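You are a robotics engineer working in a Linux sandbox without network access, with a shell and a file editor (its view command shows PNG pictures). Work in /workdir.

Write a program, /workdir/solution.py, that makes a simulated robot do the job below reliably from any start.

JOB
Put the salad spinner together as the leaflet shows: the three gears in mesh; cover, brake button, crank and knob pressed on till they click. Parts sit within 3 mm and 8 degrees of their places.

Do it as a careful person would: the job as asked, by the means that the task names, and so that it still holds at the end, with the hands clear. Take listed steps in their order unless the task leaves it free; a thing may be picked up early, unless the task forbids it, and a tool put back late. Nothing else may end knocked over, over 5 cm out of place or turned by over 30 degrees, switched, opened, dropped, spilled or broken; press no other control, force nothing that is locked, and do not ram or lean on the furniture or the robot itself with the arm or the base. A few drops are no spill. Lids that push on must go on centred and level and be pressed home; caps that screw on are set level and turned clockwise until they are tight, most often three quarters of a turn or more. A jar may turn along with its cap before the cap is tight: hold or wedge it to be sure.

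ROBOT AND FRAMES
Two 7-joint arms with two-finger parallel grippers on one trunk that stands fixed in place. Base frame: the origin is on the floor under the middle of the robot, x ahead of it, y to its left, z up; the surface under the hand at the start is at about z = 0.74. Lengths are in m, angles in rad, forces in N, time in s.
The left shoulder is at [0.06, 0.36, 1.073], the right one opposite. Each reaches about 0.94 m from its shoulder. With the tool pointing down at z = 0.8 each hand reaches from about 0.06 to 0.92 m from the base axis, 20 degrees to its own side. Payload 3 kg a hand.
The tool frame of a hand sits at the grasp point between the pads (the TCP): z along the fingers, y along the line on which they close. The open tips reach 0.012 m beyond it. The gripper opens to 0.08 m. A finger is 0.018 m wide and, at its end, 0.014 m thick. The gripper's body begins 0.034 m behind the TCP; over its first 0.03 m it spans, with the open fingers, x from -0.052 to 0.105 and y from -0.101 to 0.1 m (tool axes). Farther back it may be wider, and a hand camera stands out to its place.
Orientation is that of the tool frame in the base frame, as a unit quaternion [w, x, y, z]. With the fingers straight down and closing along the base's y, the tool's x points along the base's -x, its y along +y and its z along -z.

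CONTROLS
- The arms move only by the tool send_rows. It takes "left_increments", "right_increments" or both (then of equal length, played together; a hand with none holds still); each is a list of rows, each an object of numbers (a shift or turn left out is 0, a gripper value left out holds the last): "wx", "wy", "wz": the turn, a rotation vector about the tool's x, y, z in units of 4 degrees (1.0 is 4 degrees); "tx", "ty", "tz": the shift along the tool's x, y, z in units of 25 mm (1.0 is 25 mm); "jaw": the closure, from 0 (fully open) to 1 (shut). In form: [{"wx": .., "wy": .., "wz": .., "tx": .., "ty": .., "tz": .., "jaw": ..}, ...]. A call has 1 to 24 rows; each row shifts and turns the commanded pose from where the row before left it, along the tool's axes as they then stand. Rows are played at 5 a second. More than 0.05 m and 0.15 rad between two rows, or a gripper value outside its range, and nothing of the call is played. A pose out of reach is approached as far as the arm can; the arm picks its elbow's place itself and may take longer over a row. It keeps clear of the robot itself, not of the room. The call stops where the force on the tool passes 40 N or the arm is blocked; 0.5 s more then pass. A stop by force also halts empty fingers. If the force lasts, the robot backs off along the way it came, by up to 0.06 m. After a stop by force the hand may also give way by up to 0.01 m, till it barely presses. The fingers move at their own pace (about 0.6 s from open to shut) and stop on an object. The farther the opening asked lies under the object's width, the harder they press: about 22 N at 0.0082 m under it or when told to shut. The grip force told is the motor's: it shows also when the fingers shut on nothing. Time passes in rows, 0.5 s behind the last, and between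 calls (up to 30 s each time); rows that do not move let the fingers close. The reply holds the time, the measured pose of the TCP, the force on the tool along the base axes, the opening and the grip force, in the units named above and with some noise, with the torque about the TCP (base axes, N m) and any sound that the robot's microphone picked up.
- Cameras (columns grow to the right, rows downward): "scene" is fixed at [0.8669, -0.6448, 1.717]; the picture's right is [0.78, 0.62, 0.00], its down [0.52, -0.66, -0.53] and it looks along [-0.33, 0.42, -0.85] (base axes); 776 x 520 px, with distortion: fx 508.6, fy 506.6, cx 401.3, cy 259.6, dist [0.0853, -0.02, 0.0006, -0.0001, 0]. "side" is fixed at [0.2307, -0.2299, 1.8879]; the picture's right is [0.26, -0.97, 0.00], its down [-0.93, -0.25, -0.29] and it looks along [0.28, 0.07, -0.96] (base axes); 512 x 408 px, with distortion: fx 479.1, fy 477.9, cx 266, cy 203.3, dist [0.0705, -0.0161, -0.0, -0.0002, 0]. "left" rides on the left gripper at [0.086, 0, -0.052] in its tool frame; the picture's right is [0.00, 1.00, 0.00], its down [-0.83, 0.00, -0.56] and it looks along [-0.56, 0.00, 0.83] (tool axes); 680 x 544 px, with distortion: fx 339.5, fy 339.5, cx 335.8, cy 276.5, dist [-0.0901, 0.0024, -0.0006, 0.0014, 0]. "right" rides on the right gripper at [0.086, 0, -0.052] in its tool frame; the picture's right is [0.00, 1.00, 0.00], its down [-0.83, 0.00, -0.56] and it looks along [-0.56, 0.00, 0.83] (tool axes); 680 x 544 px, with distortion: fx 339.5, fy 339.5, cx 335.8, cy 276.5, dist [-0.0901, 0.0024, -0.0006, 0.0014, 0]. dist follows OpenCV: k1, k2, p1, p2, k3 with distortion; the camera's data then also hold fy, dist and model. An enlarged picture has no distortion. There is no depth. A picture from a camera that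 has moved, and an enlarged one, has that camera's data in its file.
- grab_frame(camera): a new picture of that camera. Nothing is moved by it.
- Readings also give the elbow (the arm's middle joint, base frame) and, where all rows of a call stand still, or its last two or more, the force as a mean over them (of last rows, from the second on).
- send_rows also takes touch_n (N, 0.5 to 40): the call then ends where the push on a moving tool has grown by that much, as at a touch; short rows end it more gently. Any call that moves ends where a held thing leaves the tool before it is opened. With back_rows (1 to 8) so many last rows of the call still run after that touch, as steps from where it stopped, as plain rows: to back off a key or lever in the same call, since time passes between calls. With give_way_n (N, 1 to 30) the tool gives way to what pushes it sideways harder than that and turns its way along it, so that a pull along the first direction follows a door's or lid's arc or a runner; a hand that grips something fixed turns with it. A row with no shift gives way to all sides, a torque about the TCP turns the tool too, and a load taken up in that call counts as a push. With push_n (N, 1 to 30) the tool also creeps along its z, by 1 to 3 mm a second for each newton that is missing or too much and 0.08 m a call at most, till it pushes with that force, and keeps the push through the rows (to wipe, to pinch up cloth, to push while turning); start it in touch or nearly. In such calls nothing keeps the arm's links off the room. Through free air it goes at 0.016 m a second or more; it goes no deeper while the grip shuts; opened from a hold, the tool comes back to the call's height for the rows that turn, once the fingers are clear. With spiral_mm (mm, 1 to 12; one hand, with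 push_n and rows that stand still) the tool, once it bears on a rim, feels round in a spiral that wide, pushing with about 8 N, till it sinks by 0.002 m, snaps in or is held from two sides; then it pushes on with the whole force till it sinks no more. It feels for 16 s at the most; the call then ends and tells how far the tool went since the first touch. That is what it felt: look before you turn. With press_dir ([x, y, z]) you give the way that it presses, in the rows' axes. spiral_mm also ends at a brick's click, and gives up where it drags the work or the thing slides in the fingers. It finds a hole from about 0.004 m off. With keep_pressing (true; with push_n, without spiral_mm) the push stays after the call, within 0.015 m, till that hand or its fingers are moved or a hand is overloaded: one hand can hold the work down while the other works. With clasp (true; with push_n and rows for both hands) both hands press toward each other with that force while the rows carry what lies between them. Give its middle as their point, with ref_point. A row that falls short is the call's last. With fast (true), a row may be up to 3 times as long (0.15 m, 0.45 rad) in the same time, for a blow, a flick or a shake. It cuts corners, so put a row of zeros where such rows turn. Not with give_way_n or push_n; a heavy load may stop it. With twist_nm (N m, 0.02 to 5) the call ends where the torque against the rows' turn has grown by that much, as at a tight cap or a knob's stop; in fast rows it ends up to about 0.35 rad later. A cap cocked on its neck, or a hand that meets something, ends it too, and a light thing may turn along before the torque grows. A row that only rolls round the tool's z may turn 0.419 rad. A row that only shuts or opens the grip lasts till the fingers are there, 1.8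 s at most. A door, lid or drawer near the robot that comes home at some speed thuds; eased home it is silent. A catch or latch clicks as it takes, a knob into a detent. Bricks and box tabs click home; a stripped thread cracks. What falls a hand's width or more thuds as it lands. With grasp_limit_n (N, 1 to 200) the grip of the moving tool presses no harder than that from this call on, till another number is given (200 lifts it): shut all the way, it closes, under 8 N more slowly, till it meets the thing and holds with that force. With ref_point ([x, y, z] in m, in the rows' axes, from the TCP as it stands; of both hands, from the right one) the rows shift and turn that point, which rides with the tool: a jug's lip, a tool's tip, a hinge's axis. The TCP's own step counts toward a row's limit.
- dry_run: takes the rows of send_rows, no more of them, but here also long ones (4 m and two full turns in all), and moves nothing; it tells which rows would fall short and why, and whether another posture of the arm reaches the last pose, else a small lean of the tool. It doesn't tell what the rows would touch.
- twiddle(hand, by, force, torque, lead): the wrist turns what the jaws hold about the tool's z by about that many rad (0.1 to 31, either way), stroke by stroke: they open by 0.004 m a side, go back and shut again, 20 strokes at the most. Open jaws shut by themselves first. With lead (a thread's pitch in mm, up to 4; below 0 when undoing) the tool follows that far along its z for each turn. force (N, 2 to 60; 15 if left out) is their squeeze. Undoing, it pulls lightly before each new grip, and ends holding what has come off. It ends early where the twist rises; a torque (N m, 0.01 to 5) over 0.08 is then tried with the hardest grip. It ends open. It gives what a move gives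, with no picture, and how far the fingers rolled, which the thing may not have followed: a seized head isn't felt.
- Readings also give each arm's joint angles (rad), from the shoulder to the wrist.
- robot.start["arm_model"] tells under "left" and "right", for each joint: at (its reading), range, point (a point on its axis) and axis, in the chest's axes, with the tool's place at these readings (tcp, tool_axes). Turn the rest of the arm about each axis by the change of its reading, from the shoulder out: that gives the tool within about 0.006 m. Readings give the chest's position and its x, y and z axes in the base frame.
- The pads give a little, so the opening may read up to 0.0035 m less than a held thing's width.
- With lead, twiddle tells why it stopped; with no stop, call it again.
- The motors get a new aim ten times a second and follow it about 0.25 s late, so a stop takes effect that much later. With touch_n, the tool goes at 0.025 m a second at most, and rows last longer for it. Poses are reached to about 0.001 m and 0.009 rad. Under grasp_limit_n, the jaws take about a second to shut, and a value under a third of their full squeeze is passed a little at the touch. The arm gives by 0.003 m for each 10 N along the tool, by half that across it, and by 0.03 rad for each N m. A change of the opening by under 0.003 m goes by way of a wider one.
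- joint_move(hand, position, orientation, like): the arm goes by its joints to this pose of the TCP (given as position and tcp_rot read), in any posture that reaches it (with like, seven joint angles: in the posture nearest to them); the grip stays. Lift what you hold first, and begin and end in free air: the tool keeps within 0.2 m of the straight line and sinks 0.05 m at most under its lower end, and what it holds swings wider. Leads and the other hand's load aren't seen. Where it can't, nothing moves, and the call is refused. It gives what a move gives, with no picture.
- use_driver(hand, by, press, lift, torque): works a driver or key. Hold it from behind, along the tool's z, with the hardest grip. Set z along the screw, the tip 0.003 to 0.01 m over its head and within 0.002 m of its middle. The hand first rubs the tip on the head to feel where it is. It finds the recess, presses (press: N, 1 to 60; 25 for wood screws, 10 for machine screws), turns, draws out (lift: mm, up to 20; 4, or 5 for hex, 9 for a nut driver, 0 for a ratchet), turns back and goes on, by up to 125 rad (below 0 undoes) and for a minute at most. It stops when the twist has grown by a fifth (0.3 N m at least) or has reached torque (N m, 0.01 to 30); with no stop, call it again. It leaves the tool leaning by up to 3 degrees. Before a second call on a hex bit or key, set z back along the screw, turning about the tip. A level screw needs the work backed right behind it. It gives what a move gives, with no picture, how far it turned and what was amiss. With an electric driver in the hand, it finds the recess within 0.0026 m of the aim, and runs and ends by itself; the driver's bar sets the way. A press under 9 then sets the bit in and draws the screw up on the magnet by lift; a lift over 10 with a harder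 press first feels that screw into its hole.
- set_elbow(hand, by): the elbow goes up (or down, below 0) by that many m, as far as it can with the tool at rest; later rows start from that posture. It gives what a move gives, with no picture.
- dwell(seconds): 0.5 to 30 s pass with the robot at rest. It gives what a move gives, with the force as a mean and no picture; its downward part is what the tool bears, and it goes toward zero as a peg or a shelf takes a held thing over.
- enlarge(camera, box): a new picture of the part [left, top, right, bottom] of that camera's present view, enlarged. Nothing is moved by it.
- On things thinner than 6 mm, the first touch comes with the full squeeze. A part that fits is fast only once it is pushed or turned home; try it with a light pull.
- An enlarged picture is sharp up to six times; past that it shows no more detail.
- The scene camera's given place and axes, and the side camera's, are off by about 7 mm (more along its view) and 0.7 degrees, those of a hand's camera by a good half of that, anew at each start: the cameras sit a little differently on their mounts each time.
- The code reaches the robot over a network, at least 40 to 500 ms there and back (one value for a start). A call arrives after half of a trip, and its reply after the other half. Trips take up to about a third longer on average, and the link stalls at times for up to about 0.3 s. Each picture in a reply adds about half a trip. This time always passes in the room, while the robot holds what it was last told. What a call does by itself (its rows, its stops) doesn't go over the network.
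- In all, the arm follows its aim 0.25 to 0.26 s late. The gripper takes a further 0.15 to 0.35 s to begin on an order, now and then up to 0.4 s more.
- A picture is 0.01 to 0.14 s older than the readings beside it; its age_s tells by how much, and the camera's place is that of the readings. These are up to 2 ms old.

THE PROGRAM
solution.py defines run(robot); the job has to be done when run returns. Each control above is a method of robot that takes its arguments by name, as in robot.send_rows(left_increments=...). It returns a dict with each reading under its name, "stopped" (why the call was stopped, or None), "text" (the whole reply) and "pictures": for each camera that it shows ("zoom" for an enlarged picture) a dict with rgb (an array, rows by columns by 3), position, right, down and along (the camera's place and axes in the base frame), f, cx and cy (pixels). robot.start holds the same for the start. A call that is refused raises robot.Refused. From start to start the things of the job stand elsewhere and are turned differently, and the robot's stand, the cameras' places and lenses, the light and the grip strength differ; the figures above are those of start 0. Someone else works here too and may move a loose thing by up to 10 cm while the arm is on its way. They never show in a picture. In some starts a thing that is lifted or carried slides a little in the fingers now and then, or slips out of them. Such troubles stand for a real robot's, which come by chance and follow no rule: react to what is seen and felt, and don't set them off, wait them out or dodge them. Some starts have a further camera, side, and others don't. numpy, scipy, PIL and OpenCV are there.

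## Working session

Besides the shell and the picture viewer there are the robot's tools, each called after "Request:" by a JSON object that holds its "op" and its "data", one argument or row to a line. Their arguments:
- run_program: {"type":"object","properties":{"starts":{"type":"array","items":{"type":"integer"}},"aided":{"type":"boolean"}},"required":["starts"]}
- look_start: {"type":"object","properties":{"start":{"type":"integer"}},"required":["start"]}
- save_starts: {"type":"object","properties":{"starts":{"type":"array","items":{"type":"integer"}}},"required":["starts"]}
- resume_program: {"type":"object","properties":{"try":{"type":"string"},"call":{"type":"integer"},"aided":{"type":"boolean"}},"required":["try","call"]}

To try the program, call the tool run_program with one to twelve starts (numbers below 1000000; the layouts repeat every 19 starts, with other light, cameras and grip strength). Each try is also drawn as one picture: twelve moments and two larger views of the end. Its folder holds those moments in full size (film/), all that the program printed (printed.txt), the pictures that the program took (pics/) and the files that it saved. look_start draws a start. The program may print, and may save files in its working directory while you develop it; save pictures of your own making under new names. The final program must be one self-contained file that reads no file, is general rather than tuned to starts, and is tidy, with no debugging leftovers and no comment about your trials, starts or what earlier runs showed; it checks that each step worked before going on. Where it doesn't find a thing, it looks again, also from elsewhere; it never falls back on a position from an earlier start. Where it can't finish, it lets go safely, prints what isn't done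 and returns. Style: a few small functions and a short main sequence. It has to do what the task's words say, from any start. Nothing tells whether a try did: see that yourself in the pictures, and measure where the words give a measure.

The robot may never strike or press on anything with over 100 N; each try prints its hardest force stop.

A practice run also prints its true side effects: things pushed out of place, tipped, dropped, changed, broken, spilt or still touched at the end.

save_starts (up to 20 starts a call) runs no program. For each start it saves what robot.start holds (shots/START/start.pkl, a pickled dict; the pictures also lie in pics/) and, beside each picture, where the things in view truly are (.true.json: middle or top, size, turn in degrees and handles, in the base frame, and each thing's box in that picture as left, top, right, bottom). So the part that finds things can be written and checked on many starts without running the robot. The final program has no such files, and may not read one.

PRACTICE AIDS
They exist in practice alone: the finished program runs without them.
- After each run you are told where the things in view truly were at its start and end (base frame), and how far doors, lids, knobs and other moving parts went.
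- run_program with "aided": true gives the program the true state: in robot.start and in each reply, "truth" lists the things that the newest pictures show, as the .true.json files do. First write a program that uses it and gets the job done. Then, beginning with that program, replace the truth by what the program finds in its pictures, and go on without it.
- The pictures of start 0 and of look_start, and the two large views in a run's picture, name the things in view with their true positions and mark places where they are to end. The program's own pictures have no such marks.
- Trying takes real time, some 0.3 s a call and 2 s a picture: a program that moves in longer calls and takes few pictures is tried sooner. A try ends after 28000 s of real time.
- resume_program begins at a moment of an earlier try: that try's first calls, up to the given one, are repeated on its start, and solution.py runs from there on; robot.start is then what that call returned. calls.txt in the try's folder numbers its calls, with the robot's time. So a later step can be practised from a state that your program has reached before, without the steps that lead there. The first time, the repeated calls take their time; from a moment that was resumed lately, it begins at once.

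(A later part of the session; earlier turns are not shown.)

```bash
cd /workdir && cat src/a_geometry.py src/e_arm.py src/h_bench.py
```

```text
"""Assembles the salad spinner in the leaflet's order.

Every part is described by a small solid model. The hand cameras find a part by fitting the model's
edges to enlarged pictures: on the table, again in the fingers, and once more in its place.
Poses are 4 x 4 matrices in the base frame; a part's origin is the middle of its foot, z up.
"""
import contextlib
import functools
import itertools
from dataclasses import dataclass
from operator import itemgetter

import cv2
import numpy as np
from scipy.spatial.transform import Rotation

MM = 0.001
DEG = np.pi / 180
UP = np.array([0.0, 0.0, 1.0])
TABLE, BOARD = 0.74, 0.012  # height of the table, thickness of the boards on it
first, second = itemgetter(0), itemgetter(1)


class Setback(Exception):
    """A step did not go as planned; it can be tried again."""


class Stuck(Exception):
    """The job cannot go on."""


# ---------------------------------------------------------------- poses

def pose(shift=(0, 0, 0), turn=(0, 0, 0)):
    """The pose with this shift and this rotation vector."""
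    T = np.eye(4)
    T[:3, :3] = cv2.Rodrigues(np.array(turn, float))[0]
    T[:3, 3] = shift
    return T


def spin(angle):
    return pose(turn=(0, 0, angle))


def pitch(angle):
    return pose(turn=(0, angle, 0))


def rise(height):
    return pose((0, 0, height))


def inv(T):
    out = np.eye(4)
    out[:3, :3] = T[:3, :3].T
    out[:3, 3] = -T[:3, :3].T @ T[:3, 3]
    return out


def apply(T, points):
    return np.asarray(points, float) @ T[:3, :3].T + T[:3, 3]


def unit(v):
    return v / np.maximum(np.linalg.norm(v, axis=-1, keepdims=True), 1e-12)


def turn_of(T):
    return Rotation.from_matrix(T[:3, :3]).as_rotvec()


def angle_of(T):
    return np.linalg.norm(turn_of(T))


def yaw_of(T):
    return np.arctan2(T[1, 0] - T[0, 1], T[0, 0] + T[1, 1])


def angle_between(a, b):
    return np.arccos(np.clip(unit(a) @ unit(b), -1, 1))


def tilt_of(T):
    return angle_between(T[:3, 2], UP)


def distance(A, B):
    return np.linalg.norm(A[:3, 3] - B[:3, 3])


def wrap(angle, period=2 * np.pi):
    return (angle + period / 2) % period - period / 2


# ---------------------------------------------------------------- the arms

DOWN = pitch(np.pi)
MOUNT = pose((0.086, 0, -0.052), (0, -34.21 * DEG, 0)) @ spin(90 * DEG)  # the camera in the tool frame
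PAD = 3.5 * MM  # the pads' middle lies so far beyond the TCP
ROW, STILL = ('tx', 'ty', 'tz', 'wx', 'wy', 'wz'), ({},) * 8


def fingers(opening, spare):
    """Both fingers as solids in the tool frame, drawn wider by spare (mm)."""
    g = opening / 2 / MM
    outlines = [SQUARE * (half + spare, (thick + spare) / 2) + (0, g + (thick + spare) / 2)
                for half, thick in ((10.5, 29), (10.5, 28), (9, 15))]
    return [loft(outlines, (-36, -19, 12), turn=turn) for turn in (0, np.pi)]


@functools.lru_cache
def hand_cloud(opening, spare=0.0):
    """Points on the hand in the tool frame; it is drawn wider by spare (mm), and by thrice that behind the fingers."""
    def solid(*sections):
        outlines = [SQUARE * (np.array([(x1 - x0) / 2, y]) + 3 * spare) + ((x0 + x1) / 2, 0)
                    for x0, x1, y, _ in sections]
        return loft(outlines, [z + 2 * spare for *_, z in sections])

    body = solid((-38, 38, 102, -150), (-25, 25, 102, -105), (-20, 20, 101, -35))
    box = solid((-52, 0, 19, -86), (-52, 0, 19, -45))
    camera = solid((20, 100, 16, -92), (68, 110, 16, -66), (91, 102, 16, -50))
    wrist = lathe([(-280, 48 + 3 * spare), (-108, 48 + 3 * spare)], sides=16)
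    return np.concatenate([surface(finger, 2.5 * MM) for finger in fingers(opening, spare)]
                          + [surface(piece, 7 * MM) for piece in (body, box, camera, wrist)])


def eased(rows):
    """Shares of a move's way, one for each row; the move would take so many rows at full speed."""
    for count in itertools.count(1):
        steps = np.minimum(1, (np.minimum(np.arange(count), np.arange(count)[::-1]) + 1) / 3)
        if steps.sum() >= rows:
            return np.cumsum(steps) / steps.sum()


def viewpoint(point, heading, elevation, away):
    """The tool's pose from which its camera looks at the point."""
    T = pose(point, (0, 0, heading)) @ pitch(elevation - 55.79 * DEG) @ DOWN
    return T @ pose(-apply(MOUNT, (0, 0, away)))


class Arm:
    """One arm: its latest readings, its reach and its moves."""

    def __init__(self, robot, side):
        self.robot, self.side = robot, side
        self.sign = 1 if side == 'left' else -1
        self.shoulder = np.array(robot.start['chest position']) + robot.start['arm_model'][side]['point'][0]
        self.mount, self.grey, self.sounds = MOUNT, None, ''
        self.lens = robot.start['pictures'][side]
        self.read(robot.start)

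    def read(self, reply):
        w, x, y, z = reply[self.side + '_tcp_rot']
        self.tool = pose(reply[self.side + '_position'], Rotation.from_quat([x, y, z, w]).as_rotvec())
        self.opening = reply[self.side + '_opening']
        angles = reply[self.side + '_joint angles']
        self.wound, self.stretched = abs(angles[2]) > 75 * DEG, angles[3] < 25 * DEG
        self.force = np.array(reply.get(self.side + '_mean force', reply[self.side + '_wrist_force']))
        self.sounds += reply.get('heard') or ''

    def easy_heading(self, T):
        x, y, _ = T[:3, 3] - self.shoulder
        return np.arctan2(y, x) - self.sign * 45 * DEG

    def heading(self, T):
        """The tool's turn about the vertical, counted within the range that the wrist allows."""
        return self.easy_heading(T) + wrap(yaw_of(T @ DOWN) - self.easy_heading(T))

    def strain(self, T):
        """A cost that is near 0 for an easy pose and infinite for one out of reach."""
        z = T[:3, 2]
        flange = T[:3, 3] - 0.207 * z - self.shoulder
        wrist = flange - 0.088 * unit(flange - z * (flange @ z))
        stretch, twist = np.linalg.norm(wrist), abs(self.heading(T) - self.easy_heading(T))
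        if not 0.235 < stretch < 0.705 or twist > 150 * DEG:
            return np.inf
        forearm = np.arcsin(wrist[2] / stretch) - np.arccos((stretch ** 2 + 0.0476) / (0.7856 * stretch)) - 12 * DEG
        bend = forearm + np.arctan2(z[:2] @ -unit(wrist[:2]), -z[2]) + 90 * DEG
        if bend < -22 * DEG:
            return np.inf
        nearest_limit = max(0, (stretch - 0.62) / 0.06, (0.32 - stretch) / 0.06, -bend / (12 * DEG))
        return nearest_limit ** 2 + (twist / (110 * DEG)) ** 4

    def between(self, A, B, shares):
        """Poses on the straight way from A to B, which turns through the wrist's range."""
        ends = np.array([[*T[:3, 3], self.heading(T), *turn_of(spin(-self.heading(T)) @ T @ DOWN)] for T in (A, B)])
        steps = ends[0] + np.outer(shares, ends[1] - ends[0])
        return [pose(s[:3], (0, 0, s[3])) @ pose(turn=s[4:]) @ DOWN for s in steps]

    def rows(self, poses):
        steps = [inv(A) @ B for A, B in zip([self.tool, *poses], poses)]
        return [dict(zip(ROW, np.r_[S[:3, 3] / 0.025, turn_of(S) / (4 * DEG)].tolist())) for S in steps]

    def call(self, control, **arguments):
        try:
            return getattr(self.robot, control)(**arguments)
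        except self.robot.Refused as refusal:
            raise Setback(f'{control} was refused: {refusal}') from refusal

    def reaches(self, *goals):
        poses = [T for A, B in zip([self.tool, *goals], goals) for T in self.between(A, B, np.arange(1, 7) / 6)]
        return 'fall short' not in self.call('dry_run', **{self.side + '_increments': self.rows(poses)})['text']

    def send(self, rows, **options):
        """Plays the rows; tells whether they ran to their end."""
        for start in range(0, len(rows), 24):
            reply = self.call('send_rows', **{self.side + '_increments': rows[start:start + 24]}, **options)
            self.read(reply)
            if 'left the tool' in str(reply['stopped']):
                raise Setback('it slipped out of the fingers')
            if reply['stopped']:
                return False
        return True

    def shares(self, A, B, speed):
        turn = abs(self.heading(B) - self.heading(A)) + angle_between(A[:3, 2], B[:3, 2])
        return eased(5 * max(distance(A, B) / speed, turn / min(0.7, 8 * speed)))

    def move(self, goal, speed=0.2, **options):
        return self.send(self.rows(self.between(self.tool, goal, self.shares(self.tool, goal, speed))), **options)

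    def settle(self, goal, within=0.4 * MM):
        """Small corrections till the measured pose is at the goal."""
        for _ in range(4):
            if distance(self.tool, goal) < within and angle_of(inv(goal) @ self.tool) < 0.4 * DEG:
                break
            self.move(goal, speed=0.01)

    def unwind(self):
        """Returns to the usual posture, elbow up, with the tool where it is."""
        x, y, z, w = Rotation.from_matrix(self.tool[:3, :3]).as_quat().tolist()
        with contextlib.suppress(Setback):
            self.read(self.call('joint_move', hand=self.side, position=self.tool[:3, 3].tolist(),
                                orientation=[w, x, y, z], like=[-0.5, 0.2, -0.2, 2.0, 0.0, 1.0, -0.7]))

    def draw_back(self):
        """Brings the hand a little nearer to the shoulder, on the level."""
        self.move(pose(0.06 * unit((self.shoulder - self.tool[:3, 3]) * (1, 1, 0))) @ self.tool, 0.025, touch_n=5)

    def push(self, force, rows=STILL):
        """Presses straight down with this force while the rows play."""
        self.send(list(rows), push_n=force, press_dir=[float(x) for x in -self.tool[2, :3]])

    def open(self, width):
        self.send([{'jaw': float(np.clip(1 - width / 0.08, 0, 1))}])

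    def picture(self, point, radius):
        """An enlarged picture of the ball with this middle and radius."""
        x, y, depth = apply(inv(self.tool @ self.mount), point)
        f, (height, width) = self.lens['f'], self.lens['rgb'].shape[:2]
        half = np.clip(f * radius * np.hypot(np.hypot(x, y), depth) / depth ** 2, height / 12, height / 2 - 1)
        half = half * np.array([width / height, 1])
        middle = self.lens['cx'] + f * x / depth, self.lens['cy'] + f * y / depth
        middle = np.clip(middle, half, (width, height) - half)
        reply = self.call('enlarge', camera=self.side, box=[int(v) for v in (*middle - half, *middle + half)])
        return View(reply['pictures']['zoom'], self)
# ---------------------------------------------------------------- what is known of the table, and moving over it

class Relief:
    """The height of the highest thing over each square millimetre of the table."""

    def __init__(self, boards, clouds):
        self.fine = np.full(np.rint(EXTENT / MM).astype(int), TABLE, np.float32)
        for corners in boards:
            cv2.fillConvexPoly(self.fine, np.int32((corners - CORNER)[:, ::-1] / MM), TABLE + BOARD)
        for cloud in clouds:
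            np.maximum.at(self.fine, self.cells(cloud), cloud[:, 2].astype(np.float32))
        self.fine = cv2.morphologyEx(self.fine, cv2.MORPH_CLOSE, np.ones((5, 5)))
        self.wide = cv2.dilate(self.fine, np.ones((21, 21)))

    def cells(self, points):
        return tuple(np.clip(np.rint((points[:, :2] - CORNER) / MM).astype(int), 0, np.array(self.fine.shape) - 1).T)

    def room(self, T, cloud, wide=False):
        """How far the cloud, at the pose T, could sink before it met something; wide: with 1 cm to spare all round."""
        points = apply(T, cloud)
        return (points[:, 2] - (self.wide if wide else self.fine)[self.cells(points)]).min()


class Bench:
    """The arms, and all that has been seen on the table."""

    def __init__(self, robot):
        self.arms = [Arm(robot, side) for side in ('left', 'right')]
        self.active = self.arms[0]
        self.views, self.boards, self.leaflet = [], [], None
        self.poses = {}  # of the parts whose places are known
        self.hints = {}  # where parts were last
        self.stack = [BOWL]
        self.clicked = set()
        self.mishaps = []  # the tool's poses in holds that came to nothing

    def clouds(self, without=None):
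        """Points on all the known things."""
        clouds = [apply(T, part.shape.cloud) for part, T in self.poses.items() if part is not without]
        return clouds if self.leaflet is None else [*clouds, apply(self.leaflet, LEAFLET.cloud)]

    def relief(self, without=None):
        return Relief(self.boards, self.clouds(without))

    def note(self, part, T):
        self.poses[part], self.hints[part] = T, apply(T, part.shape.middle)

    def lose(self, part):
        """Forgets where the part was, and the survey that showed it there."""
        self.poses.pop(part, None)
        self.hints.pop(part, None)
        self.views = []

    def mishaps_at(self, T):
        return sum(distance(M, T) < 0.01 and angle_of(inv(M) @ T) < 20 * DEG for M in self.mishaps)

    def park(self, arm):
        goal = pose((0.5, 0.72 * arm.sign, TABLE + 0.31)) @ DOWN
        if distance(arm.tool, goal) > 0.02:
            self.travel(arm, goal)
        if arm.wound:
            arm.unwind()

    def use(self, arm):
        """Gets this arm ready and the other out of its way."""
        for each in self.arms:
            if each is not arm or arm.wound:
                self.park(each)
        self.active = arm
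        return arm

    def arms_for(self, *points):
        """The arms, first the one that reaches all these points best."""
        def stretch(arm):
            return [np.linalg.norm((point - arm.shoulder)[:2]) for point in points]
        return sorted(self.arms, key=lambda arm: (stretch(arm)[0] > 0.82, max(stretch(arm))))

    def travel(self, arm, goal, load=None):
        """Goes up, across and gently down to the goal. A load (points in the tool frame) is carried low."""
        relief, start = self.relief(), arm.tool
        cloud = hand_cloud(round(arm.opening, 2), 1.0)
        relief.wide = np.maximum(relief.wide, TABLE + (0.08 if load is None else 0.035))
        if load is not None:
            cloud = np.concatenate([cloud, load[::5]])
        shares = np.r_[0, arm.shares(start, goal, 0.2)]
        steps = np.arange(0, len(shares) - 0.9, 0.25)
        way = arm.between(start, goal, np.interp(steps, range(len(shares)), shares))
        least = np.array([T[2, 3] - relief.room(T, cloud, wide=True) + (0.014 if load is None else 0.025) for T in way])
        heights = [(least - 0.025 * np.maximum(0, np.abs(steps - row) - 1)).max() for row in range(len(shares))]
        way = [rise(max(0, z - T[2, 3])) @ T for z, T in zip(heights, way[::4])]
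        free = arm.send(arm.rows([*arm.between(start, way[0], arm.shares(start, way[0], 0.1)), *way[1:]]))
        if free and distance(way[-1], goal) > 3 * MM:
            arm.settle(way[-1], 2 * MM)
            free = arm.move(goal, 0.04, touch_n=5)
        if not free or distance(arm.tool, goal) > 0.02:
            if arm.stretched:
                arm.draw_back()
            raise Setback('the way was blocked')

    def look(self, arm, point, radius, target=None, shots=((65, 1), (48, 1))):
        """Enlarged pictures of the ball at this point from different sides, one for each (elevation, distance)."""
        relief, views = self.relief(without=target), []
        if arm.opening < 0.075:
            arm.open(0.08)

        def cost(T):
            if arm.strain(T) == np.inf or relief.room(T, hand_cloud(0.08, 1.0), wide=True) < 0.02:
                return np.inf
            sight = unit((T @ MOUNT)[:3, 3] - point)
            hidden = relief.room(pose(point), np.outer(np.linspace(0.6 * radius, 0.2, 80), sight), wide=True) < 0
            alike = sum(max(0, 1 - angle_between(sight, view.T[:3, 3] - point) / (45 * DEG)) for view in views)
            return arm.strain(T) + 3 * hidden + 6 * alike + len(arm.shares(arm.tool, T, 0.2)) / 20

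        for elevation, factor in shots:
            options, away = [], max(0.21, 2.3 * radius) * factor
            for heading, steeper, farther in itertools.product(range(-180, 180, 20), (-12, 0, 15), (1, 1.3, 1.7)):
                T = viewpoint(point, heading * DEG, (elevation + steeper) * DEG, away * farther)
                options.append((cost(T) + abs(steeper) / 10 + 3 * (farther - 1), T))
            goal = next((T for price, T in sorted(options, key=first)[:10] if price < np.inf and arm.reaches(T)), None)
            if goal is None:
                raise Setback('there is no place to look from')
            self.travel(arm, goal)
            views.append(arm.picture(point, radius))
        return views
```

```bash
cd /workdir && cat src/i_find.py src/f_survey.py
```

```text
# ---------------------------------------------------------------- finding the parts

SURVEYS = (((0.38, 0.2, 0, 72), (0.66, 0.3, 0, 65), (0.44, 0.5, 0, 76)),  # the left camera's x, y, heading, elevation
           ((0.58, 0.14, -45, 80), (0.34, 0.32, -20, 85), (0.58, 0.56, 0, 85)))


def survey(bench, stations=SURVEYS[0]):
    """Wide pictures of the whole table from both hands."""
    bench.views = []
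    for arm in map(bench.use, bench.arms):
        for x, y, heading, elevation in stations:
            goal = viewpoint((x, y * arm.sign, TABLE + 0.43), heading * arm.sign * DEG, elevation * DEG, 0)
            with contextlib.suppress(Setback):
                bench.travel(arm, goal)
            bench.views.append(arm.picture(apply(arm.tool @ MOUNT, (0, 0, 0.4)), 1))
        if arm.grey is None:
            arm.grey = np.median([table_chroma(view) for view in bench.views[-3:]], axis=0)


def chart(bench):
    bench.boards, bench.leaflet = board_outlines(bench.views), leaflet_pose(bench.views)


def surveyed_spots(bench, part):
    """Where the survey shows something like the part: on the table, on a board, or on or against the spinner."""
    clutter = np.concatenate([np.zeros((0, 3)), *bench.clouds(without=part)])[::3]
    levels = [(level, 1, clutter) for level in (TABLE, TABLE + BOARD)]
    if len(bench.stack) > 1:
        i, j = (bench.hints[BOWL][:2] - CORNER) / CELL
        near = cv2.circle(np.zeros(np.rint(EXTENT / CELL).astype(int)), (int(j), int(i)), int(0.18 / CELL), 0.9, -1)
        tops = [bench.poses[top][2, 3] + height for top, height in ((LID, 0.012), (COVER, 0.027)) if top in bench.stack]
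        for level in tops or (TABLE + 0.05, TABLE + 0.08):
            levels.append((level, near, clutter[clutter[:, 2] > level + 0.01]))
    return likely_spots(part, bench.views, levels)


def places_to_look(bench, part):
    if part in bench.hints:
        yield bench.hints[part]
    elif bench.views:
        yield from surveyed_spots(bench, part)
    for stations in SURVEYS:
        survey(bench, stations)
        yield from surveyed_spots(bench, part)


def find(bench, part):
    """Looks for the part from close by, where it was last and then wherever the surveys suggest; notes its pose."""
    best, most = None, SEEN
    for spot in places_to_look(bench, part):
        try:
            arm = bench.use(bench.arms_for(spot, bench.hints.get(BOWL, spot))[0])
            T, found = search(part, bench.look(arm, spot, part.shape.radius + 0.018, part), spot)
        except Setback:
            continue
        taken = any(np.linalg.norm(apply(T, part.shape.middle) - bench.hints[other]) < 8 * MM
                    for other in bench.poses if other is not part and other.shape.radius < 0.04)
        if found > most and not taken:
            best, most = T, found
        if most > FAIR:
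            break
    if best is None:
        raise Stuck(f'the {part.name} is nowhere to be seen')
    bench.note(part, best)
    return best


def calibrate(bench, arm):
    """Finds how the camera sits on the hand, from pictures of a large flat part at different tilts of the tool."""
    bench.use(arm)
    shots = (70, 1.6), (88, 1), (35, 1.1), (80, 1.1), (38, 1.1)
    targets = [(part, spot) for part in (DISC, LID) for spot in surveyed_spots(bench, part)[:1]]
    for part, spot in sorted(targets, key=lambda target: np.linalg.norm(target[1] - arm.shoulder)):
        views = bench.look(arm, spot, part.shape.radius + 0.02, part, shots)
        T, _ = search(part, views[:1], spot)
        for reach in (0.02, 0.005, 0, 0):
            T, found = refine(part.shape, T, views, reach, calibrate=True)
        if found > SURE:
            bench.note(part, T)
            return
        arm.mount = MOUNT
    raise Stuck('the disc and the lid are not seen clearly')


def fit_among(bench, part, T, views, turned=False, **options):
    """Refines the part's pose where the other known parts may hide some of it. turned: it may have spun round."""
    own = [view.covers for view in views]
    for view in views:
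        view.covers = view.covers + [(other.shape, P) for other, P in bench.poses.items() if other is not part]
    fit = polish(part.shape, T, views, **options)
    if turned:
        other = best_twin(part, T, views, **options)
        fit = other if other[1] > fit[1] + 0.04 and tilt_of(other[0]) < 10 * DEG else fit
    for view, covers in zip(views, own):
        view.covers = covers
    return fit


def carrier(bench):
    """The part that shows best where the spinner stands."""
    return LID if LID in bench.stack else bench.stack[-1]


def move_stack(bench, motion):
    for part in bench.stack:
        bench.note(part, motion @ bench.poses[part])


def follow(bench, views, parts=()):
    """Brings the spinner's pose up to date, and the turns of these parts of it; tells whether it was seen."""
    top = carrier(bench)
    T, found = fit_among(bench, top, bench.poses[top], views, reach=8 * MM, doubt=(8, 8, 1, 1, 1, 10))
    if found < SEEN:
        return False
    move_stack(bench, T @ inv(bench.poses[top]))
    for part in parts:
        if part in bench.stack and part is not top:
            T, found = fit_among(bench, part, bench.poses[part], views, turned=True, doubt=(1, 1, 0.5, 3, 3, 15))
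            if found > SEEN:
                bench.note(part, T)
    return True


def relocate(bench):
    """Finds the spinner anew. If its top part has been knocked off, that no longer counts as fitted."""
    top = carrier(bench)
    before = bench.poses[top]
    T = find(bench, top)
    if top in (BASKET, DISC) and (tilt_of(T) > 6 * DEG or abs(T[2, 3] - before[2, 3]) > 4 * MM):
        print(f'{top.name}: it has been knocked off')
        bench.stack.remove(top)
    else:
        bench.note(top, before)
        move_stack(bench, T @ inv(before))


def seat_of(bench, part, turn):
    """The part's place on the spinner, with this one of its possible turns (degrees)."""
    base = bench.poses[part.base]
    if part.mate:
        mate, ratio, period = part.mate
        turn += wrap(ratio * yaw_of(inv(base) @ bench.poses[mate]) / DEG, period)
    return pose(apply(base, np.array(part.seat) * MM), (0, 0, yaw_of(base) + turn * DEG))


def in_place(bench, part):
    T = inv(bench.poses[part.base]) @ bench.poses[part]
    shift = T[:3, 3] / MM - part.seat
    play = 2.5 if LID in bench.stack else 4
    return part.base in bench.stack and np.hypot(*shift[:2]) < play and abs(shift[2]) < 2.5 and tilt_of(T) < 6 * DEG


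def confirm(bench, part, views):
    """Tells whether the part is seen where it was left; forgets its pose if not."""
    T, found = fit_among(bench, part, bench.poses.pop(part), views, reach=5 * MM, doubt=(5, 5, 5, 8, 8, 15))
    if found > SEEN:
        bench.note(part, T)
    return found > SEEN


def last_look(bench, arm, part):
    """Forgets the pose of a part about to be taken, and sees that it is still there unless the spinner hides it."""
    T, point = bench.poses.pop(part), bench.hints[part]
    view = arm.picture(point, part.shape.radius + 0.006)
    view.covers += [(other.shape, bench.poses[other]) for other in bench.stack]
    if view.visible(point[None])[0]:
        seen, found = fit_among(bench, part, T, [view], reach=6 * MM, doubt=(3, 3, 1, 2, 2, 5))
        if found < SEEN:
            bench.lose(part)
        if found < SEEN or distance(seen, T) > 2.5 * MM:
            raise Setback('it is no longer where it was seen')


def lies_over(bench, part, point):
    """Looks for a large part that has been lost; tells whether it has come to lie over this point of the spinner."""
    if part in bench.poses or LID in bench.stack:
        return False
    bench.hints.setdefault(part, point)
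    return np.linalg.norm((find(bench, part)[:3, 3] - point)[:2]) < 0.12


def inspect(bench, part):
    """Looks at the spinner, and at the part if it was left on it."""
    point = apply(seat_of(bench, part, 0), part.shape.middle)
    left_there = part in bench.poses and np.linalg.norm(bench.hints[part] - point) < 0.04
    arm = bench.active if left_there else bench.use(bench.arms_for(point)[0])
    views = bench.look(arm, point, 0.07 if LID in bench.stack else 0.105, part)
    if left_there and LID not in bench.stack and confirm(bench, part, views):
        return  # it hides the rest
    if not follow(bench, views, (part.base,)):
        if lies_over(bench, part, point):
            return
        relocate(bench)
    if left_there and part in bench.poses:
        confirm(bench, part, views)
# ---------------------------------------------------------------- the survey of the table

CORNER, EXTENT, CELL = np.array([0.1, -0.85]), np.array([1.1, 1.7]), 2 * MM


def plan_view(view, height):
    """The picture redrawn as a map of the level plane at this height; rows run along x."""
    cells = np.float32([(100, 150), (750, 150), (750, 400), (100, 400)])
    pixels = view.project(np.c_[CORNER + CELL * cells[:, ::-1], np.full(4, height)]).astype(np.float32)
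    size = tuple(int(n) for n in EXTENT[::-1] / CELL)
    return cv2.warpPerspective(view.image, cv2.getPerspectiveTransform(pixels, cells), size, borderValue=(np.nan,) * 3)


def table_chroma(view):
    u, v = chroma(plan_view(view, TABLE)[100:400:4, 175:675:4]).T
    return np.array([np.nanpercentile(u, 35), np.nanpercentile(v, 70)], np.float32)


def likeness(view, level, hue, radius, height):
    """A map of how much each place looks like a patch of this hue or, without a hue, like a ring."""
    plan = plan_view(view, level + height * MM)
    r = radius * MM / CELL
    y, x = np.mgrid[-int(r) - 12:int(r) + 13, -int(r) - 12:int(r) + 13]
    away = np.hypot(x, y) + 1e-6
    if hue:
        inner, outer = away <= r, np.abs(away - r - 9) < 3
        return cv2.filter2D(view.tinted(plan, hue).astype(np.float32), -1, inner / inner.sum() - outer / outer.sum())
    field = np.nan_to_num(edge_field(plan, 0.006))
    ring = np.exp(-0.5 * ((away - r) / 1.3) ** 2)
    kernels = np.array([x * x - y * y, 2 * x * y]) * ring / ring.sum() / away ** 2
    return sum(cv2.filter2D(field[..., k], -1, kernels[k]) for k in (0, 1))


def peaks(scores, least, apart):
    """The cells of a map's highest peaks, highest first, so many metres apart."""
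    while scores.max() > least:
        i, j = np.unravel_index(scores.argmax(), scores.shape)
        yield i, j
        cv2.circle(scores, (int(j), int(i)), int(apart / CELL), 0, -1)


def clear_sight(view, height, clutter):
    """A map of how well the picture shows each place at this height: not at all, behind the clutter, or clearly."""
    shown = np.isfinite(plan_view(view, height)[..., 0])
    hidden = np.zeros(shown.shape, np.uint8)
    cells = (view.on_plane(view.project(clutter), height)[:, :2] - CORNER) / CELL
    hidden[tuple(np.clip(cells, 0, np.array(shown.shape) - 1).astype(int).T)] = 1
    return shown * np.where(cv2.dilate(hidden, np.ones((7, 7))), 0.05, 1)


def likely_spots(part, views, levels):
    """Where the part's middle may be, likeliest first. levels: each a height, a weight and the clutter above it."""
    maps = []
    for level, weight, clutter in levels:
        sights = [clear_sight(view, level + part.marks[0][2] * MM, clutter) for view in views]
        looks = [sum(likeness(view, level, *mark) for mark in part.marks) for view in views]
        maps.append(weight * np.sum(np.multiply(sights, looks), axis=0) / (sum(sights) + 0.5))
    best, which = np.max(maps, axis=0), np.argmax(maps, axis=0)
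    return [np.array([*CORNER + CELL * np.array(at), levels[which[at]][0] + part.shape.middle[2]])
            for at in itertools.islice(peaks(best, 0.06, part.shape.radius + 0.01), 6)]


def board_outlines(views):
    """The corners of the wooden boards on the table."""
    plans = [plan_view(view, TABLE + BOARD) for view in views]
    votes = sum(view.tinted(plan, 'wood') - 0.5 * np.isfinite(plan[..., 0]) for view, plan in zip(views, plans))
    turns, half = spins(range(-20, 21)), np.array([0.131, 0.168])
    around = CELL * np.moveaxis(np.mgrid[-120:121, -120:121], 0, -1)
    scores = []
    for turn in turns:
        beyond = (np.abs(around @ turn[:2, :2]) - half).max(-1)
        band = np.select([beyond < -0.02, beyond < 0, beyond < 0.004, beyond < 0.024], [0, 1, -1, -3], 0)
        scores.append(cv2.filter2D(np.float32(votes > 0), -1, band / (band > 0).sum()))
    best, which = np.max(scores, axis=0), np.argmax(scores, axis=0)
    return [CORNER + CELL * np.array(at) + (SQUARE * half) @ turns[which[at]][:2, :2].T
            for at in peaks(best, 0.36, 0.25)]


def printed_points(views):
    """Points of any printed or patterned surface that two of the pictures share."""
    sift = cv2.SIFT_create(contrastThreshold=0.02)
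    found = [(view, *sift.detectAndCompute(view.rgb, None)) for view in views]
    points = []
    for (a, keys_a, codes_a), (b, keys_b, codes_b) in itertools.combinations(found, 2):
        for best, rival in cv2.BFMatcher().knnMatch(codes_a, codes_b, k=2):
            if best.distance < 0.8 * rival.distance:
                rays = np.array([a.ray(keys_a[best.queryIdx].pt), -b.ray(keys_b[best.trainIdx].pt)])
                depths, miss, *_ = np.linalg.lstsq(rays.T, b.T[:3, 3] - a.T[:3, 3], rcond=0.05)
                if miss.size and miss[0] < 0.015 ** 2:
                    points.append(a.T[:3, 3] + depths[0] * rays[0])
    return np.reshape(points, (-1, 3))


def leaflet_pose(views):
    """The pose of the leaflet, from the slanted plane that most printed points lie in; None if there is none."""
    points = printed_points(views)
    points = points[np.abs(points[:, 2] - TABLE - 0.15) < 0.125] - (0, 0, TABLE)
    best = np.zeros((0, 3)), 0
    for yaw in np.arange(-45, 45) * DEG:
        feet = apply(spin(-yaw), points) - np.outer(points[:, 2], (np.tan(30 * DEG), 0, 1))
        near = np.abs(feet[:, :1] - feet[:, 0]) < 6 * MM
        if near.sum(1).max(initial=0) > len(best[0]):
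            best = feet[near[near.sum(1).argmax()]], yaw
    feet, yaw = best
    if len(feet) < 15:
        return None
    low, high = np.percentile(feet[:, 1], (3, 97))
    guesses = [spin(yaw) @ pose((np.median(feet[:, 0]), y, TABLE)) for y in np.linspace(high - 0.21, low + 0.21, 20)]
    return max(guesses, key=lambda T: sum(slide(LEAFLET, T, [view], 8 * MM, 4 * MM)[0] for view in views))
```

```bash
cd /workdir && cat src/d_parts.py src/b_shape.py; cat t57.py t61.py; cat exp8.py
```

```text
# ---------------------------------------------------------------- the parts (measures in mm)

SQUARE = np.array([(-1, -1), (1, -1), (1, 1), (-1, 1)])
IDLER_AT, LARGE_AT, SOCKET_AT = (15.8, 19.08), (46, 0), (-54, 0)


def toothed(count, phase):
    """A gear's body and its teeth, which are bevelled on both faces."""
    radius = 1.1 * count
    root, tip = radius - 3.05, radius + 1.87
    full = [(root, -1.6), (radius, -1.33), (tip, -0.42), (tip, 0.42), (radius, 1.33), (root, 1.6)]
    ridge = [(min(x, tip - 0.9), np.sign(y) * 0.15) for x, y in full]
    teeth = [loft([ridge, full, full, ridge], (0, 1.55, 7.45, 9), turn=phase * DEG + 2 * np.pi * k / count)
             for k in range(count)]
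    return [lathe([(0, radius - 2.75), (9, radius - 2.75)]), *teeth]


def circle(height, radius, at=(0, 0), sides=96):
    return lathe([(height, radius)], at, sides)


def lid_shape():
    solids = [lathe([(0, 70), (6.1, 70)]), lathe([(6.1, 87), (9.4, 87)], sides=96), lathe([(9.4, 11), (19.9, 11)]),
              lathe([(9.4, 9), (17.75, 9)], SOCKET_AT)]
    for at in (IDLER_AT, LARGE_AT):
        solids += [lathe([(9.4, 8), (19.9, 8)], at, 32), lathe([(19.9, 3.43), (28.2, 3.43), (31, 1.9)], at, 20)]
    for x, y in SQUARE:
        clip = [SQUARE * 3.66, SQUARE * 3.66, SQUARE * 2.5 - (1.2 * x, 1.2 * y)]
        solids.append(loft(clip, (9.4, 12.9, 16.4), (28 + 45.8 * x, 34.77 * y)))
    return Shape(solids, [circle(19.9, 6.75, sides=24), circle(17.75, 6.2, SOCKET_AT, 24)], step=2)


def spins(degrees):
    return [spin(a * DEG) for a in degrees]


def grip(height, width, angles=None, x=0, roll=0):
    """A way to hold a part: the pads' middle, its width there, and the tool's turns (None: any) about its axis."""
    return pose((x * MM, 0, height * MM), (roll * DEG, 0, 0)), width * MM, angles


def turned_over(height, about=0):
    """The pose of a part this high after half a turn round a level axis that points this way (degrees)."""
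    return pose((0, 0, height * MM), np.pi * spin(about * DEG)[:3, 0])


@dataclass(eq=False)
class Part:
    name: str
    shape: Shape
    marks: list  # its look from afar: patches (hue, radius, height) and rings (None, radius, height)
    turns: range = (0,)  # turns to try in a search
    twins: list = (np.eye(4),)  # poses in which it looks nearly the same
    most_tilt: float = 180  # the largest tilt to try in a search
    grips: list = ()
    base: object = None  # the part that it sits on,
    seat: tuple = (0, 0, 0)  # where on it,
    fits: range = range(0, 360, 30)  # and with which turns
    mate: tuple = None  # the part that sets its turn: (part, ratio of their turns, step at which that repeats)
    sink: float = 12  # how far it slides on
    clicks: tuple = None  # where to press it, if it clicks on


BOWL = Part(
    'bowl',
    Shape([lathe([(4.5, 16), (7.7, 16)]), lathe([(7.7, 4.8), (13, 4.8), (17.8, 2.1)], sides=20)],
          [circle(87.75, 84.95), circle(87.75, 81.9), circle(0.6, 53.5), circle(0.6, 60.3)], step=2.5),
    marks=[(None, 84, 88), (None, 57, 1), (None, 16, 7)], most_tilt=10)
BASKET = Part(
    'basket',
    Shape([lathe([(0, 16.1), (2.5, 16.1)]), lathe([(9, 10.9), (57.5, 10.9)]),
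           lathe([(57.5, 7.9), (64.2, 7.9), (67.8, 5.8)], sides=6)],
          [circle(64, 74.05), circle(64, 71.62), circle(13.5, 65.9),
           *(circle(2.75, r, sides=32) for r in (25.7, 28.1, 37.6, 40, 50.6, 53))], step=2.5),
    marks=[(None, 73, 64), (None, 50, 5)], twins=spins(range(0, 60, 6)),
    grips=[grip(54, 21.8)], base=BOWL, seat=(0, 0, 8.3))
DISC = Part(
    'disc',
    Shape([lathe([(7.9, 68.9), (10.75, 68.9)], sides=96), lathe([(0, 14.65), (13.4, 14.65)]),
           lathe([(13.4, 6.3), (34.3, 6.3), (35, 5.3)], sides=24),
           lathe([(35, 3.5), (42.5, 3.5), (45.7, 2.2)], sides=4)], step=1.5, hue='green'),
    marks=[('green', 69, 10)], twins=spins(range(0, 90, 6)),
    grips=[grip(25, 12.6)], base=BASKET, seat=(0, 0, 57.7), fits=range(0, 360, 60))
LID = Part(
    'lid', lid_shape(),
    marks=[(None, 87, 9), (None, 10, 18)], twins=spins(range(0, 360, 4)),
    grips=[grip(19.8, 22, range(5, 360, 15))], base=DISC, seat=(0, 0, 15.5), fits=range(0, 360, 90), sink=31)
SMALL = Part(
    'small gear',
    Shape(toothed(10, 14.37), [circle(0, 5.2, sides=4), circle(9, 3.96, sides=4)] * 2, step=0.8, hue='red'),
    marks=[('red', 12, 7)], turns=range(0, 36, 9), most_tilt=90,
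    twins=[T @ S for T in (np.eye(4), turned_over(9, 14.37)) for S in spins(range(0, 180, 36))],
    grips=[grip(z, 25, np.arange(14.37, 360, 36)) for z in (9.5, -0.5)],
    base=LID, seat=(0, 0, 20), fits=(0, 180), mate=(DISC, 1, 90))
IDLER = Part(
    'idler gear',
    Shape(toothed(12, 5.37), [circle(0, 5.1, sides=24), circle(9, 3.8, sides=24)] * 2, step=0.8, hue='blue'),
    marks=[('blue', 14, 7)], turns=range(0, 30, 10), most_tilt=90, twins=(np.eye(4), turned_over(9, 5.37)),
    grips=[grip(z, 29.5, np.arange(5.37, 360, 15)) for z in (9.5, -0.5)],
    base=LID, seat=(*IDLER_AT, 20), mate=(SMALL, -10 / 12, 30))
LARGE = Part(
    'large gear',
    Shape([*toothed(20, 8.13), lathe([(9, 6.43), (28.7, 6.43), (29.1, 5.7)], sides=24),
           lathe([(29.1, 3.93), (37.7, 3.93), (40.1, 2.4)], sides=4)], hue='yellow'),
    marks=[('yellow', 23, 10)], turns=range(0, 18, 6), twins=spins(range(0, 90, 18)),
    grips=[grip(20, 12.9), grip(4.5, 47.2)],
    base=LID, seat=(*LARGE_AT, 20), fits=range(0, 360, 90), mate=(IDLER, -12 / 20, 18))
COVER = Part(
    'cover',
    Shape([lathe([(27.05, 12.05), (37, 12.05), (38.1, 11.2)], (-12.1, 0))], [circle(27.05, 7.3, (18, 0), 24)],
          clear=[block(-52.45, 52.45, -41.42, 41.42, 0, 27.05)], step=2, hue='green'),
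    marks=[('green', 12, 35)], turns=range(0, 360, 15), twins=spins((0, 180)),
    grips=[grip(36.5, 24, x=-12.1)], base=LID, seat=(28, 0, 9.4), fits=(0,), sink=27, clicks=(0, 28, 27))
BUTTON = Part(
    'brake button',
    Shape([lathe([(0, 4.05), (1.5, 4.8), (8.36, 4.8)], sides=24), lathe([(8.36, 10.85), (20, 10.85), (22.1, 8.8)])],
          step=0.8, hue='red'),
    marks=[('red', 12, 16)], twins=(np.eye(4), turned_over(30.46)),
    grips=[grip(17.5, 21.7), grip(11, 22, (0, 180), roll=90)],
    base=LID, seat=(*SOCKET_AT, 9.5), sink=9, clicks=(0, 0, 22))
CRANK = Part(
    'crank',
    Shape([lathe([(0, 11), (12.8, 11)]), block(0, 36, -7.5, 7.5, 0, 7.4), lathe([(0, 9), (8.26, 9)], (36, 0), 32),
           lathe([(8.26, 3.9), (23.8, 3.9), (25.85, 2.1)], (36, 0), 20)],
          [circle(z, 4.34, sides=4) for z in (0, 12.8)], hue='green'),
    marks=[('green', 18, 8)], turns=range(0, 360, 15), twins=spins(range(0, 360, 3)),
    grips=[grip(9.5, 22, (-15, 0, 15, 165, 180, 195)), grip(19, 7.8, x=36), grip(6.4, 12.8, (0, 180), roll=90)],
    base=LARGE, seat=(0, 0, 29.1), fits=range(0, 360, 90), clicks=(0, 0, 13))
KNOB = Part(
    'knob',
    Shape([lathe([(0, 10), (3.7, 12), (24.9, 12), (27.7, 9.4)])],
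          [circle(0, 4.2, sides=24), circle(19.3, 12, sides=40)], step=0.8),
    marks=[(None, 13, 18)], twins=(np.eye(4), turned_over(27.7)),
    grips=[grip(16, 24), grip(13.85, 27.7, (0, 180), roll=90)],
    base=CRANK, seat=(36, 0, 8.26), sink=18, clicks=(0, 0, 28))

STEPS = BASKET, DISC, LID, SMALL, IDLER, LARGE, COVER, BUTTON, CRANK, KNOB
LEAFLET = Shape([loft([SQUARE * (96, 210) + (96, 0), SQUARE * (2, 210) + (155, 0)], (0, 265))], step=3)


# ---------------------------------------------------------------- solid models

def loft(outlines, heights, at=(0, 0), turn=0.0):
    """A convex solid from outlines (mm, anticlockwise) stacked at these heights."""
    rings = [np.c_[np.array(o, float), np.full(len(o), z)] for o, z in zip(outlines, heights)]
    return apply(pose((*at, 0), (0, 0, turn)), rings) * MM


def lathe(profile, at=(0, 0), sides=40):
    """A round or regular solid from (height, radius to the flats) pairs."""
    a = (np.arange(sides) + 0.5) * 2 * np.pi / sides
    ring = np.c_[np.cos(a), np.sin(a)] / np.cos(np.pi / sides) ** (1 if sides < 9 else 0.33)
    return loft([ring * r for _, r in profile], [z for z, _ in profile], at)


def block(x0, x1, y0, y1, z0, z1):
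    return loft([[(x0, y0), (x1, y0), (x1, y1), (x0, y1)]] * 2, (z0, z1))


def edges_of(solid):
    """Every edge of a solid as (one end, other end, normal of one face, normal of the other)."""
    ahead = np.roll(solid, -1, 1)
    if len(solid) == 1:
        up = np.broadcast_to(UP, solid.shape)
        return np.stack([solid, ahead, up, unit(np.cross(UP, ahead - solid)) * 1e-3 + up * 1e-3], 2).reshape(-1, 4, 3)
    sides = unit(np.cross(ahead[1:] - solid[:-1], solid[1:] - ahead[:-1]))
    cap = np.broadcast_to(UP, (1, *solid.shape[1:]))
    level = np.stack([solid, ahead, np.concatenate([-cap, sides]), np.concatenate([sides, cap])], 2)
    steep = np.stack([solid[:-1], solid[1:], np.roll(sides, 1, 1), sides], 2)
    return np.concatenate([level.reshape(-1, 4, 3), steep.reshape(-1, 4, 3)])


def surface(solid, step):
    """Points all over a solid's faces (or along a line), at most a step apart."""
    def filled(a, b):
        return np.linspace(a, b, 2 + int(np.linalg.norm(a - b, axis=-1).max() / step))
    rings = filled(solid, np.roll(solid, -1, 1)).swapaxes(0, 1)
    if len(solid) > 1:
        rings = [0 * rings[0] + solid[0].mean(0), *rings, 0 * rings[0] + solid[-1].mean(0)]
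        rings = np.concatenate([filled(a, b) for a, b in zip(rings, rings[1:])])
    points = rings.reshape(-1, 3)
    return points[np.unique(np.rint(points / step * 1.4), axis=0, return_index=True)[1]]


class Shape:
    """Convex solids, plus lines (rims of holes, wires) and clear solids, which hide nothing."""

    def __init__(self, solids, lines=(), clear=(), step=1.0, hue=None):
        self.solids, self.pieces, self.hue = solids, [*solids, *clear, *lines], hue
        groups = [edges_of(s) for s in self.pieces]
        edges = np.concatenate(groups)
        glass = np.concatenate([np.full(len(g), i >= len(self.solids)) for i, g in enumerate(groups)])
        length = np.linalg.norm(edges[:, 1] - edges[:, 0], axis=1)
        count = np.maximum(np.rint(length / (step * MM)), length > 0.1 * MM).astype(int)
        index = np.repeat(np.arange(len(edges)), count)
        share = np.concatenate([(np.arange(n) + 0.5) / max(n, 1) for n in count])[:, None]
        e = edges[index]
        self.points = e[:, 0] + share * (e[:, 1] - e[:, 0])
        self.tangents = unit(e[:, 1] - e[:, 0])
        self.normals = e[:, 2:]
        self.crease = (e[:, 2] * e[:, 3]).sum(1) < np.cos(25 * DEG)
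        self.glass = glass[index]
        self.hulls = [self.hull(s) for s in self.solids]
        corners = np.concatenate([s.reshape(-1, 3) for s in self.pieces])
        self.middle = (corners.min(0) + corners.max(0)) / 2
        self.radius = np.linalg.norm(corners - self.middle, axis=1).max()

    def cloud(self):
        return np.concatenate([surface(piece, max(1.1 * MM, self.radius / 70)) for piece in self.pieces])

    @staticmethod
    def hull(solid):
        corners = solid.reshape(-1, 3)
        normals = np.unique(edges_of(solid)[:, 2:].reshape(-1, 3).round(4), axis=0)
        middle = (corners.min(0) + corners.max(0)) / 2
        reach = np.linalg.norm(corners - middle, axis=1).max()
        return normals, (corners @ normals.T).max(0) - 0.12 * MM, middle, reach

    def hides(self, points, eye):
        """Which points cannot be seen from the eye (all in the shape's frame)."""
        rays = eye - points
        way = unit(rays)
        hidden = np.zeros(len(points), bool)
        for normals, offsets, middle, reach in self.hulls:
            near = np.flatnonzero(~hidden & (np.linalg.norm(np.cross(middle - points, way), axis=1) < reach))
            slope = rays[near] @ normals.T
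            cut = (offsets - points[near] @ normals.T) / np.where(np.abs(slope) < 1e-9, 1e-9, slope)
            enter = np.where(slope <= -1e-9, cut, 0).max(1, initial=0)
            hidden[near] = enter < np.where(slope > -1e-9, cut, 1).min(1, initial=1)
        return hidden

    def seen(self, eye):
        """Indices of the edge points that show from the eye: those on outlines and on creases."""
        facing = np.einsum('nkj,nj->nk', self.normals, eye - self.points) > 0
        shown = np.flatnonzero((facing[:, 0] != facing[:, 1]) | self.crease & (facing[:, 0] | self.glass))
        return shown[~self.hides(self.points[shown], eye)]
import sys; sys.argv=sys.argv[:1]
exec(open('fake.py').read().split("if __name__")[0])
F=pickle.load(open('runs/024_start233/fits.pkl','rb'))
f=[f for f in F if f[0]=='search' and f[1]=='brake button'][1]
rb,b=world(233%19); print([x.mean(0) for x in b.boards])
b.poses={}; b.hints={}
for n,P in f[6].items(): b.note(SHAPES[n],P)
b.note(BUTTON,f[4][0]); b.stack=[BOWL,*STEPS[:7]]; b.leaflet=pose((.7497,-.1698,.74),(0,0,-6*DEG))
b.boards=[apply(pose((x,y,0),(0,0,-90*DEG)),np.c_[SQUARE*(.168,.131),[0]*4])[:,:2] for x,y in((.584,.181),(.573,-.389))]
if __name__=='__main__':
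  for arm in b.arms:
    print(arm.side,len(list(holds(b,arm,BUTTON,5))),[round(c,1) for c,_ in pinches(b,arm,BUTTON)][:20])
  rel=b.relief(); im=np.clip((rel.fine-TABLE)/.15*255,0,255).astype(np.uint8); i,j=rel.cells(b.hints[BUTTON][None]); i,j=i[0],j[0]
  cv2.imwrite('pics/x.png',cv2.resize(cv2.applyColorMap(im[i-200:i+200,j-250:j+250][::-1,::-1],cv2.COLORMAP_JET),None,fx=1.5,fy=1.5))
  hand=hand_cloud(.08); low=Relief(b.boards,[c[c[:,2]<TABLE+.04] for c in b.clouds()]); arm=b.arms[1]
  for a in range(0,360,15):
    s=''
    for lean in range(-48,49,6):
        T=pose(b.hints[BUTTON])@spin(a*DEG)@pitch(lean*DEG)@rise(PAD)@DOWN; lift=max(0,MM-low.room(T,hand)); T=rise(lift)@T
        s+='L' if lift>.011 else 'S' if arm.strain(T)==np.inf else 'c' if rel.room(T,hand[hand[:,2]<-.015])<=0 else 'O'
    print(a,s)
import sys; sys.argv=sys.argv[:1]
exec(open('fake.py').read().split("if __name__")[0])
rb,b=world(1036%19); print(b.leaflet)
b.note(BOWL,pose((.639,.003,.74)))
for q in STEPS[:3]:
    T=seat_of(b,q,0)
    if q is LID: T=pose(T[:3,3],(0,0,-90*DEG))
    b.note(q,T); b.stack.append(q)
if b.leaflet is None: b.leaflet=pose((.83,0,TABLE))
b.note(SMALL,pose((.638,.099,.74),(0,0,-58*DEG))); p=SMALL
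if __name__=='__main__':
  for arm in b.arms:
    print(arm.side,len(list(holds(b,arm,p,5))),[round(c,1) for c,_ in pinches(b,arm,p)][:20])
  rel=b.relief(); low=Relief(b.boards,[c[c[:,2]<TABLE+.04] for c in b.clouds()]); arm=b.arms[0]
  for op in (.08,.04):
   hand=hand_cloud(op)
   for a in [*range(60,130,10),*range(240,310,10)]:
    s=''
    for lean in range(-60,61,3):
        T=pose(b.hints[p])@spin(a*DEG)@pitch(lean*DEG)@rise(PAD)@DOWN; lift=max(0,MM-low.room(T,hand)); T=rise(lift)@T
        s+='L' if lift>.011 else 'S' if arm.strain(T)==np.inf else 'c' if rel.room(T,hand[hand[:,2]<-.015])<=0 else 'O' if squeeze(rel,T@rise(-.03),op)<np.inf else 'o'
    print(op,a,s)
# ---- experiment: parts are tucked in against the bowl before their turn
_rng=[None]; _fit=fit; _tucked=set()
def _tuck(b,p):
    rng=_rng[0]; T=b.poses[p]; c0=apply(T,p.shape.middle)
    fl=Relief(b.boards,[apply(P,q.shape.cloud) for q,P in b.poses.items() if q not in b.stack and q is not p]); full=b.relief()
    for it in range(14):
        X=spin(rng.uniform(0,6.3))@pose(-c0)@T; c=apply(X,p.shape.cloud); h=c[:,2]-c[:,2].min(); side=rng.uniform(70,290); u=spin(side*DEG)[:3,0]; r=.06
        while (np.linalg.norm((c+r*u)[:,:2],axis=1)<.0613+np.minimum(h*.55,.012+h*.15)).any(): r+=.001
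        r+=rng.uniform(0,.015); P=pose((*(b.hints[BOWL]+r*u)[:2],TABLE-c[:,2].min()))@X
        if fl.wide[fl.cells(apply(P,p.shape.cloud))].max()>TABLE+.001: continue
        b.note(p,P)
        for arm in b.arms:
            for cost,hold in sorted(pinches(b,arm,p),key=first)[:8]:
                G=T@hold.tool
                if cost<np.inf and arm.strain(G)<3 and squeeze(full,G,.08)<np.inf:
                    b.use(arm)
                    if not arm.reaches(G,rise(.06)@G,rise(.06)@P@hold.tool,P@hold.tool): continue
                    b.note(p,T); _say('TUCK',p.name,arm.side,'side %.0f d %.0f'%(side,r*1000))
                    try:
                        held=pick(b,arm,p,hold); draw_out(b,arm,p,held); G=rise(.001)@P@hold.tool
                        b.travel(arm,hold.backed(G,.05),apply(held,p.shape.cloud)); arm.move(G,.015,touch_n=3)
                    finally:
                        arm.open(.08); arm.move(hold.backed(arm.tool,.05),.03); b.lose(p)
                    return
        b.note(p,T)
def fit(b,p):
    if _rng[0] is None: _rng[0]=np.random.default_rng(int(abs(_D['robot'].start['pictures']['scene']['position'][0]*1e6)))
    if p in (SMALL,IDLER,LARGE,BUTTON,CRANK,KNOB) and p not in _tucked and p in b.poses and b.poses[p][2,3]<TABLE+.04 and _rng[0].random()<.6:
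        _tucked.add(p); _D['stage'].append('tuck')
        try: _tuck(b,p)
        except Setback as e: _say('tuck failed',e)
        _D['stage'].pop()
    return _fit(b,p)
```

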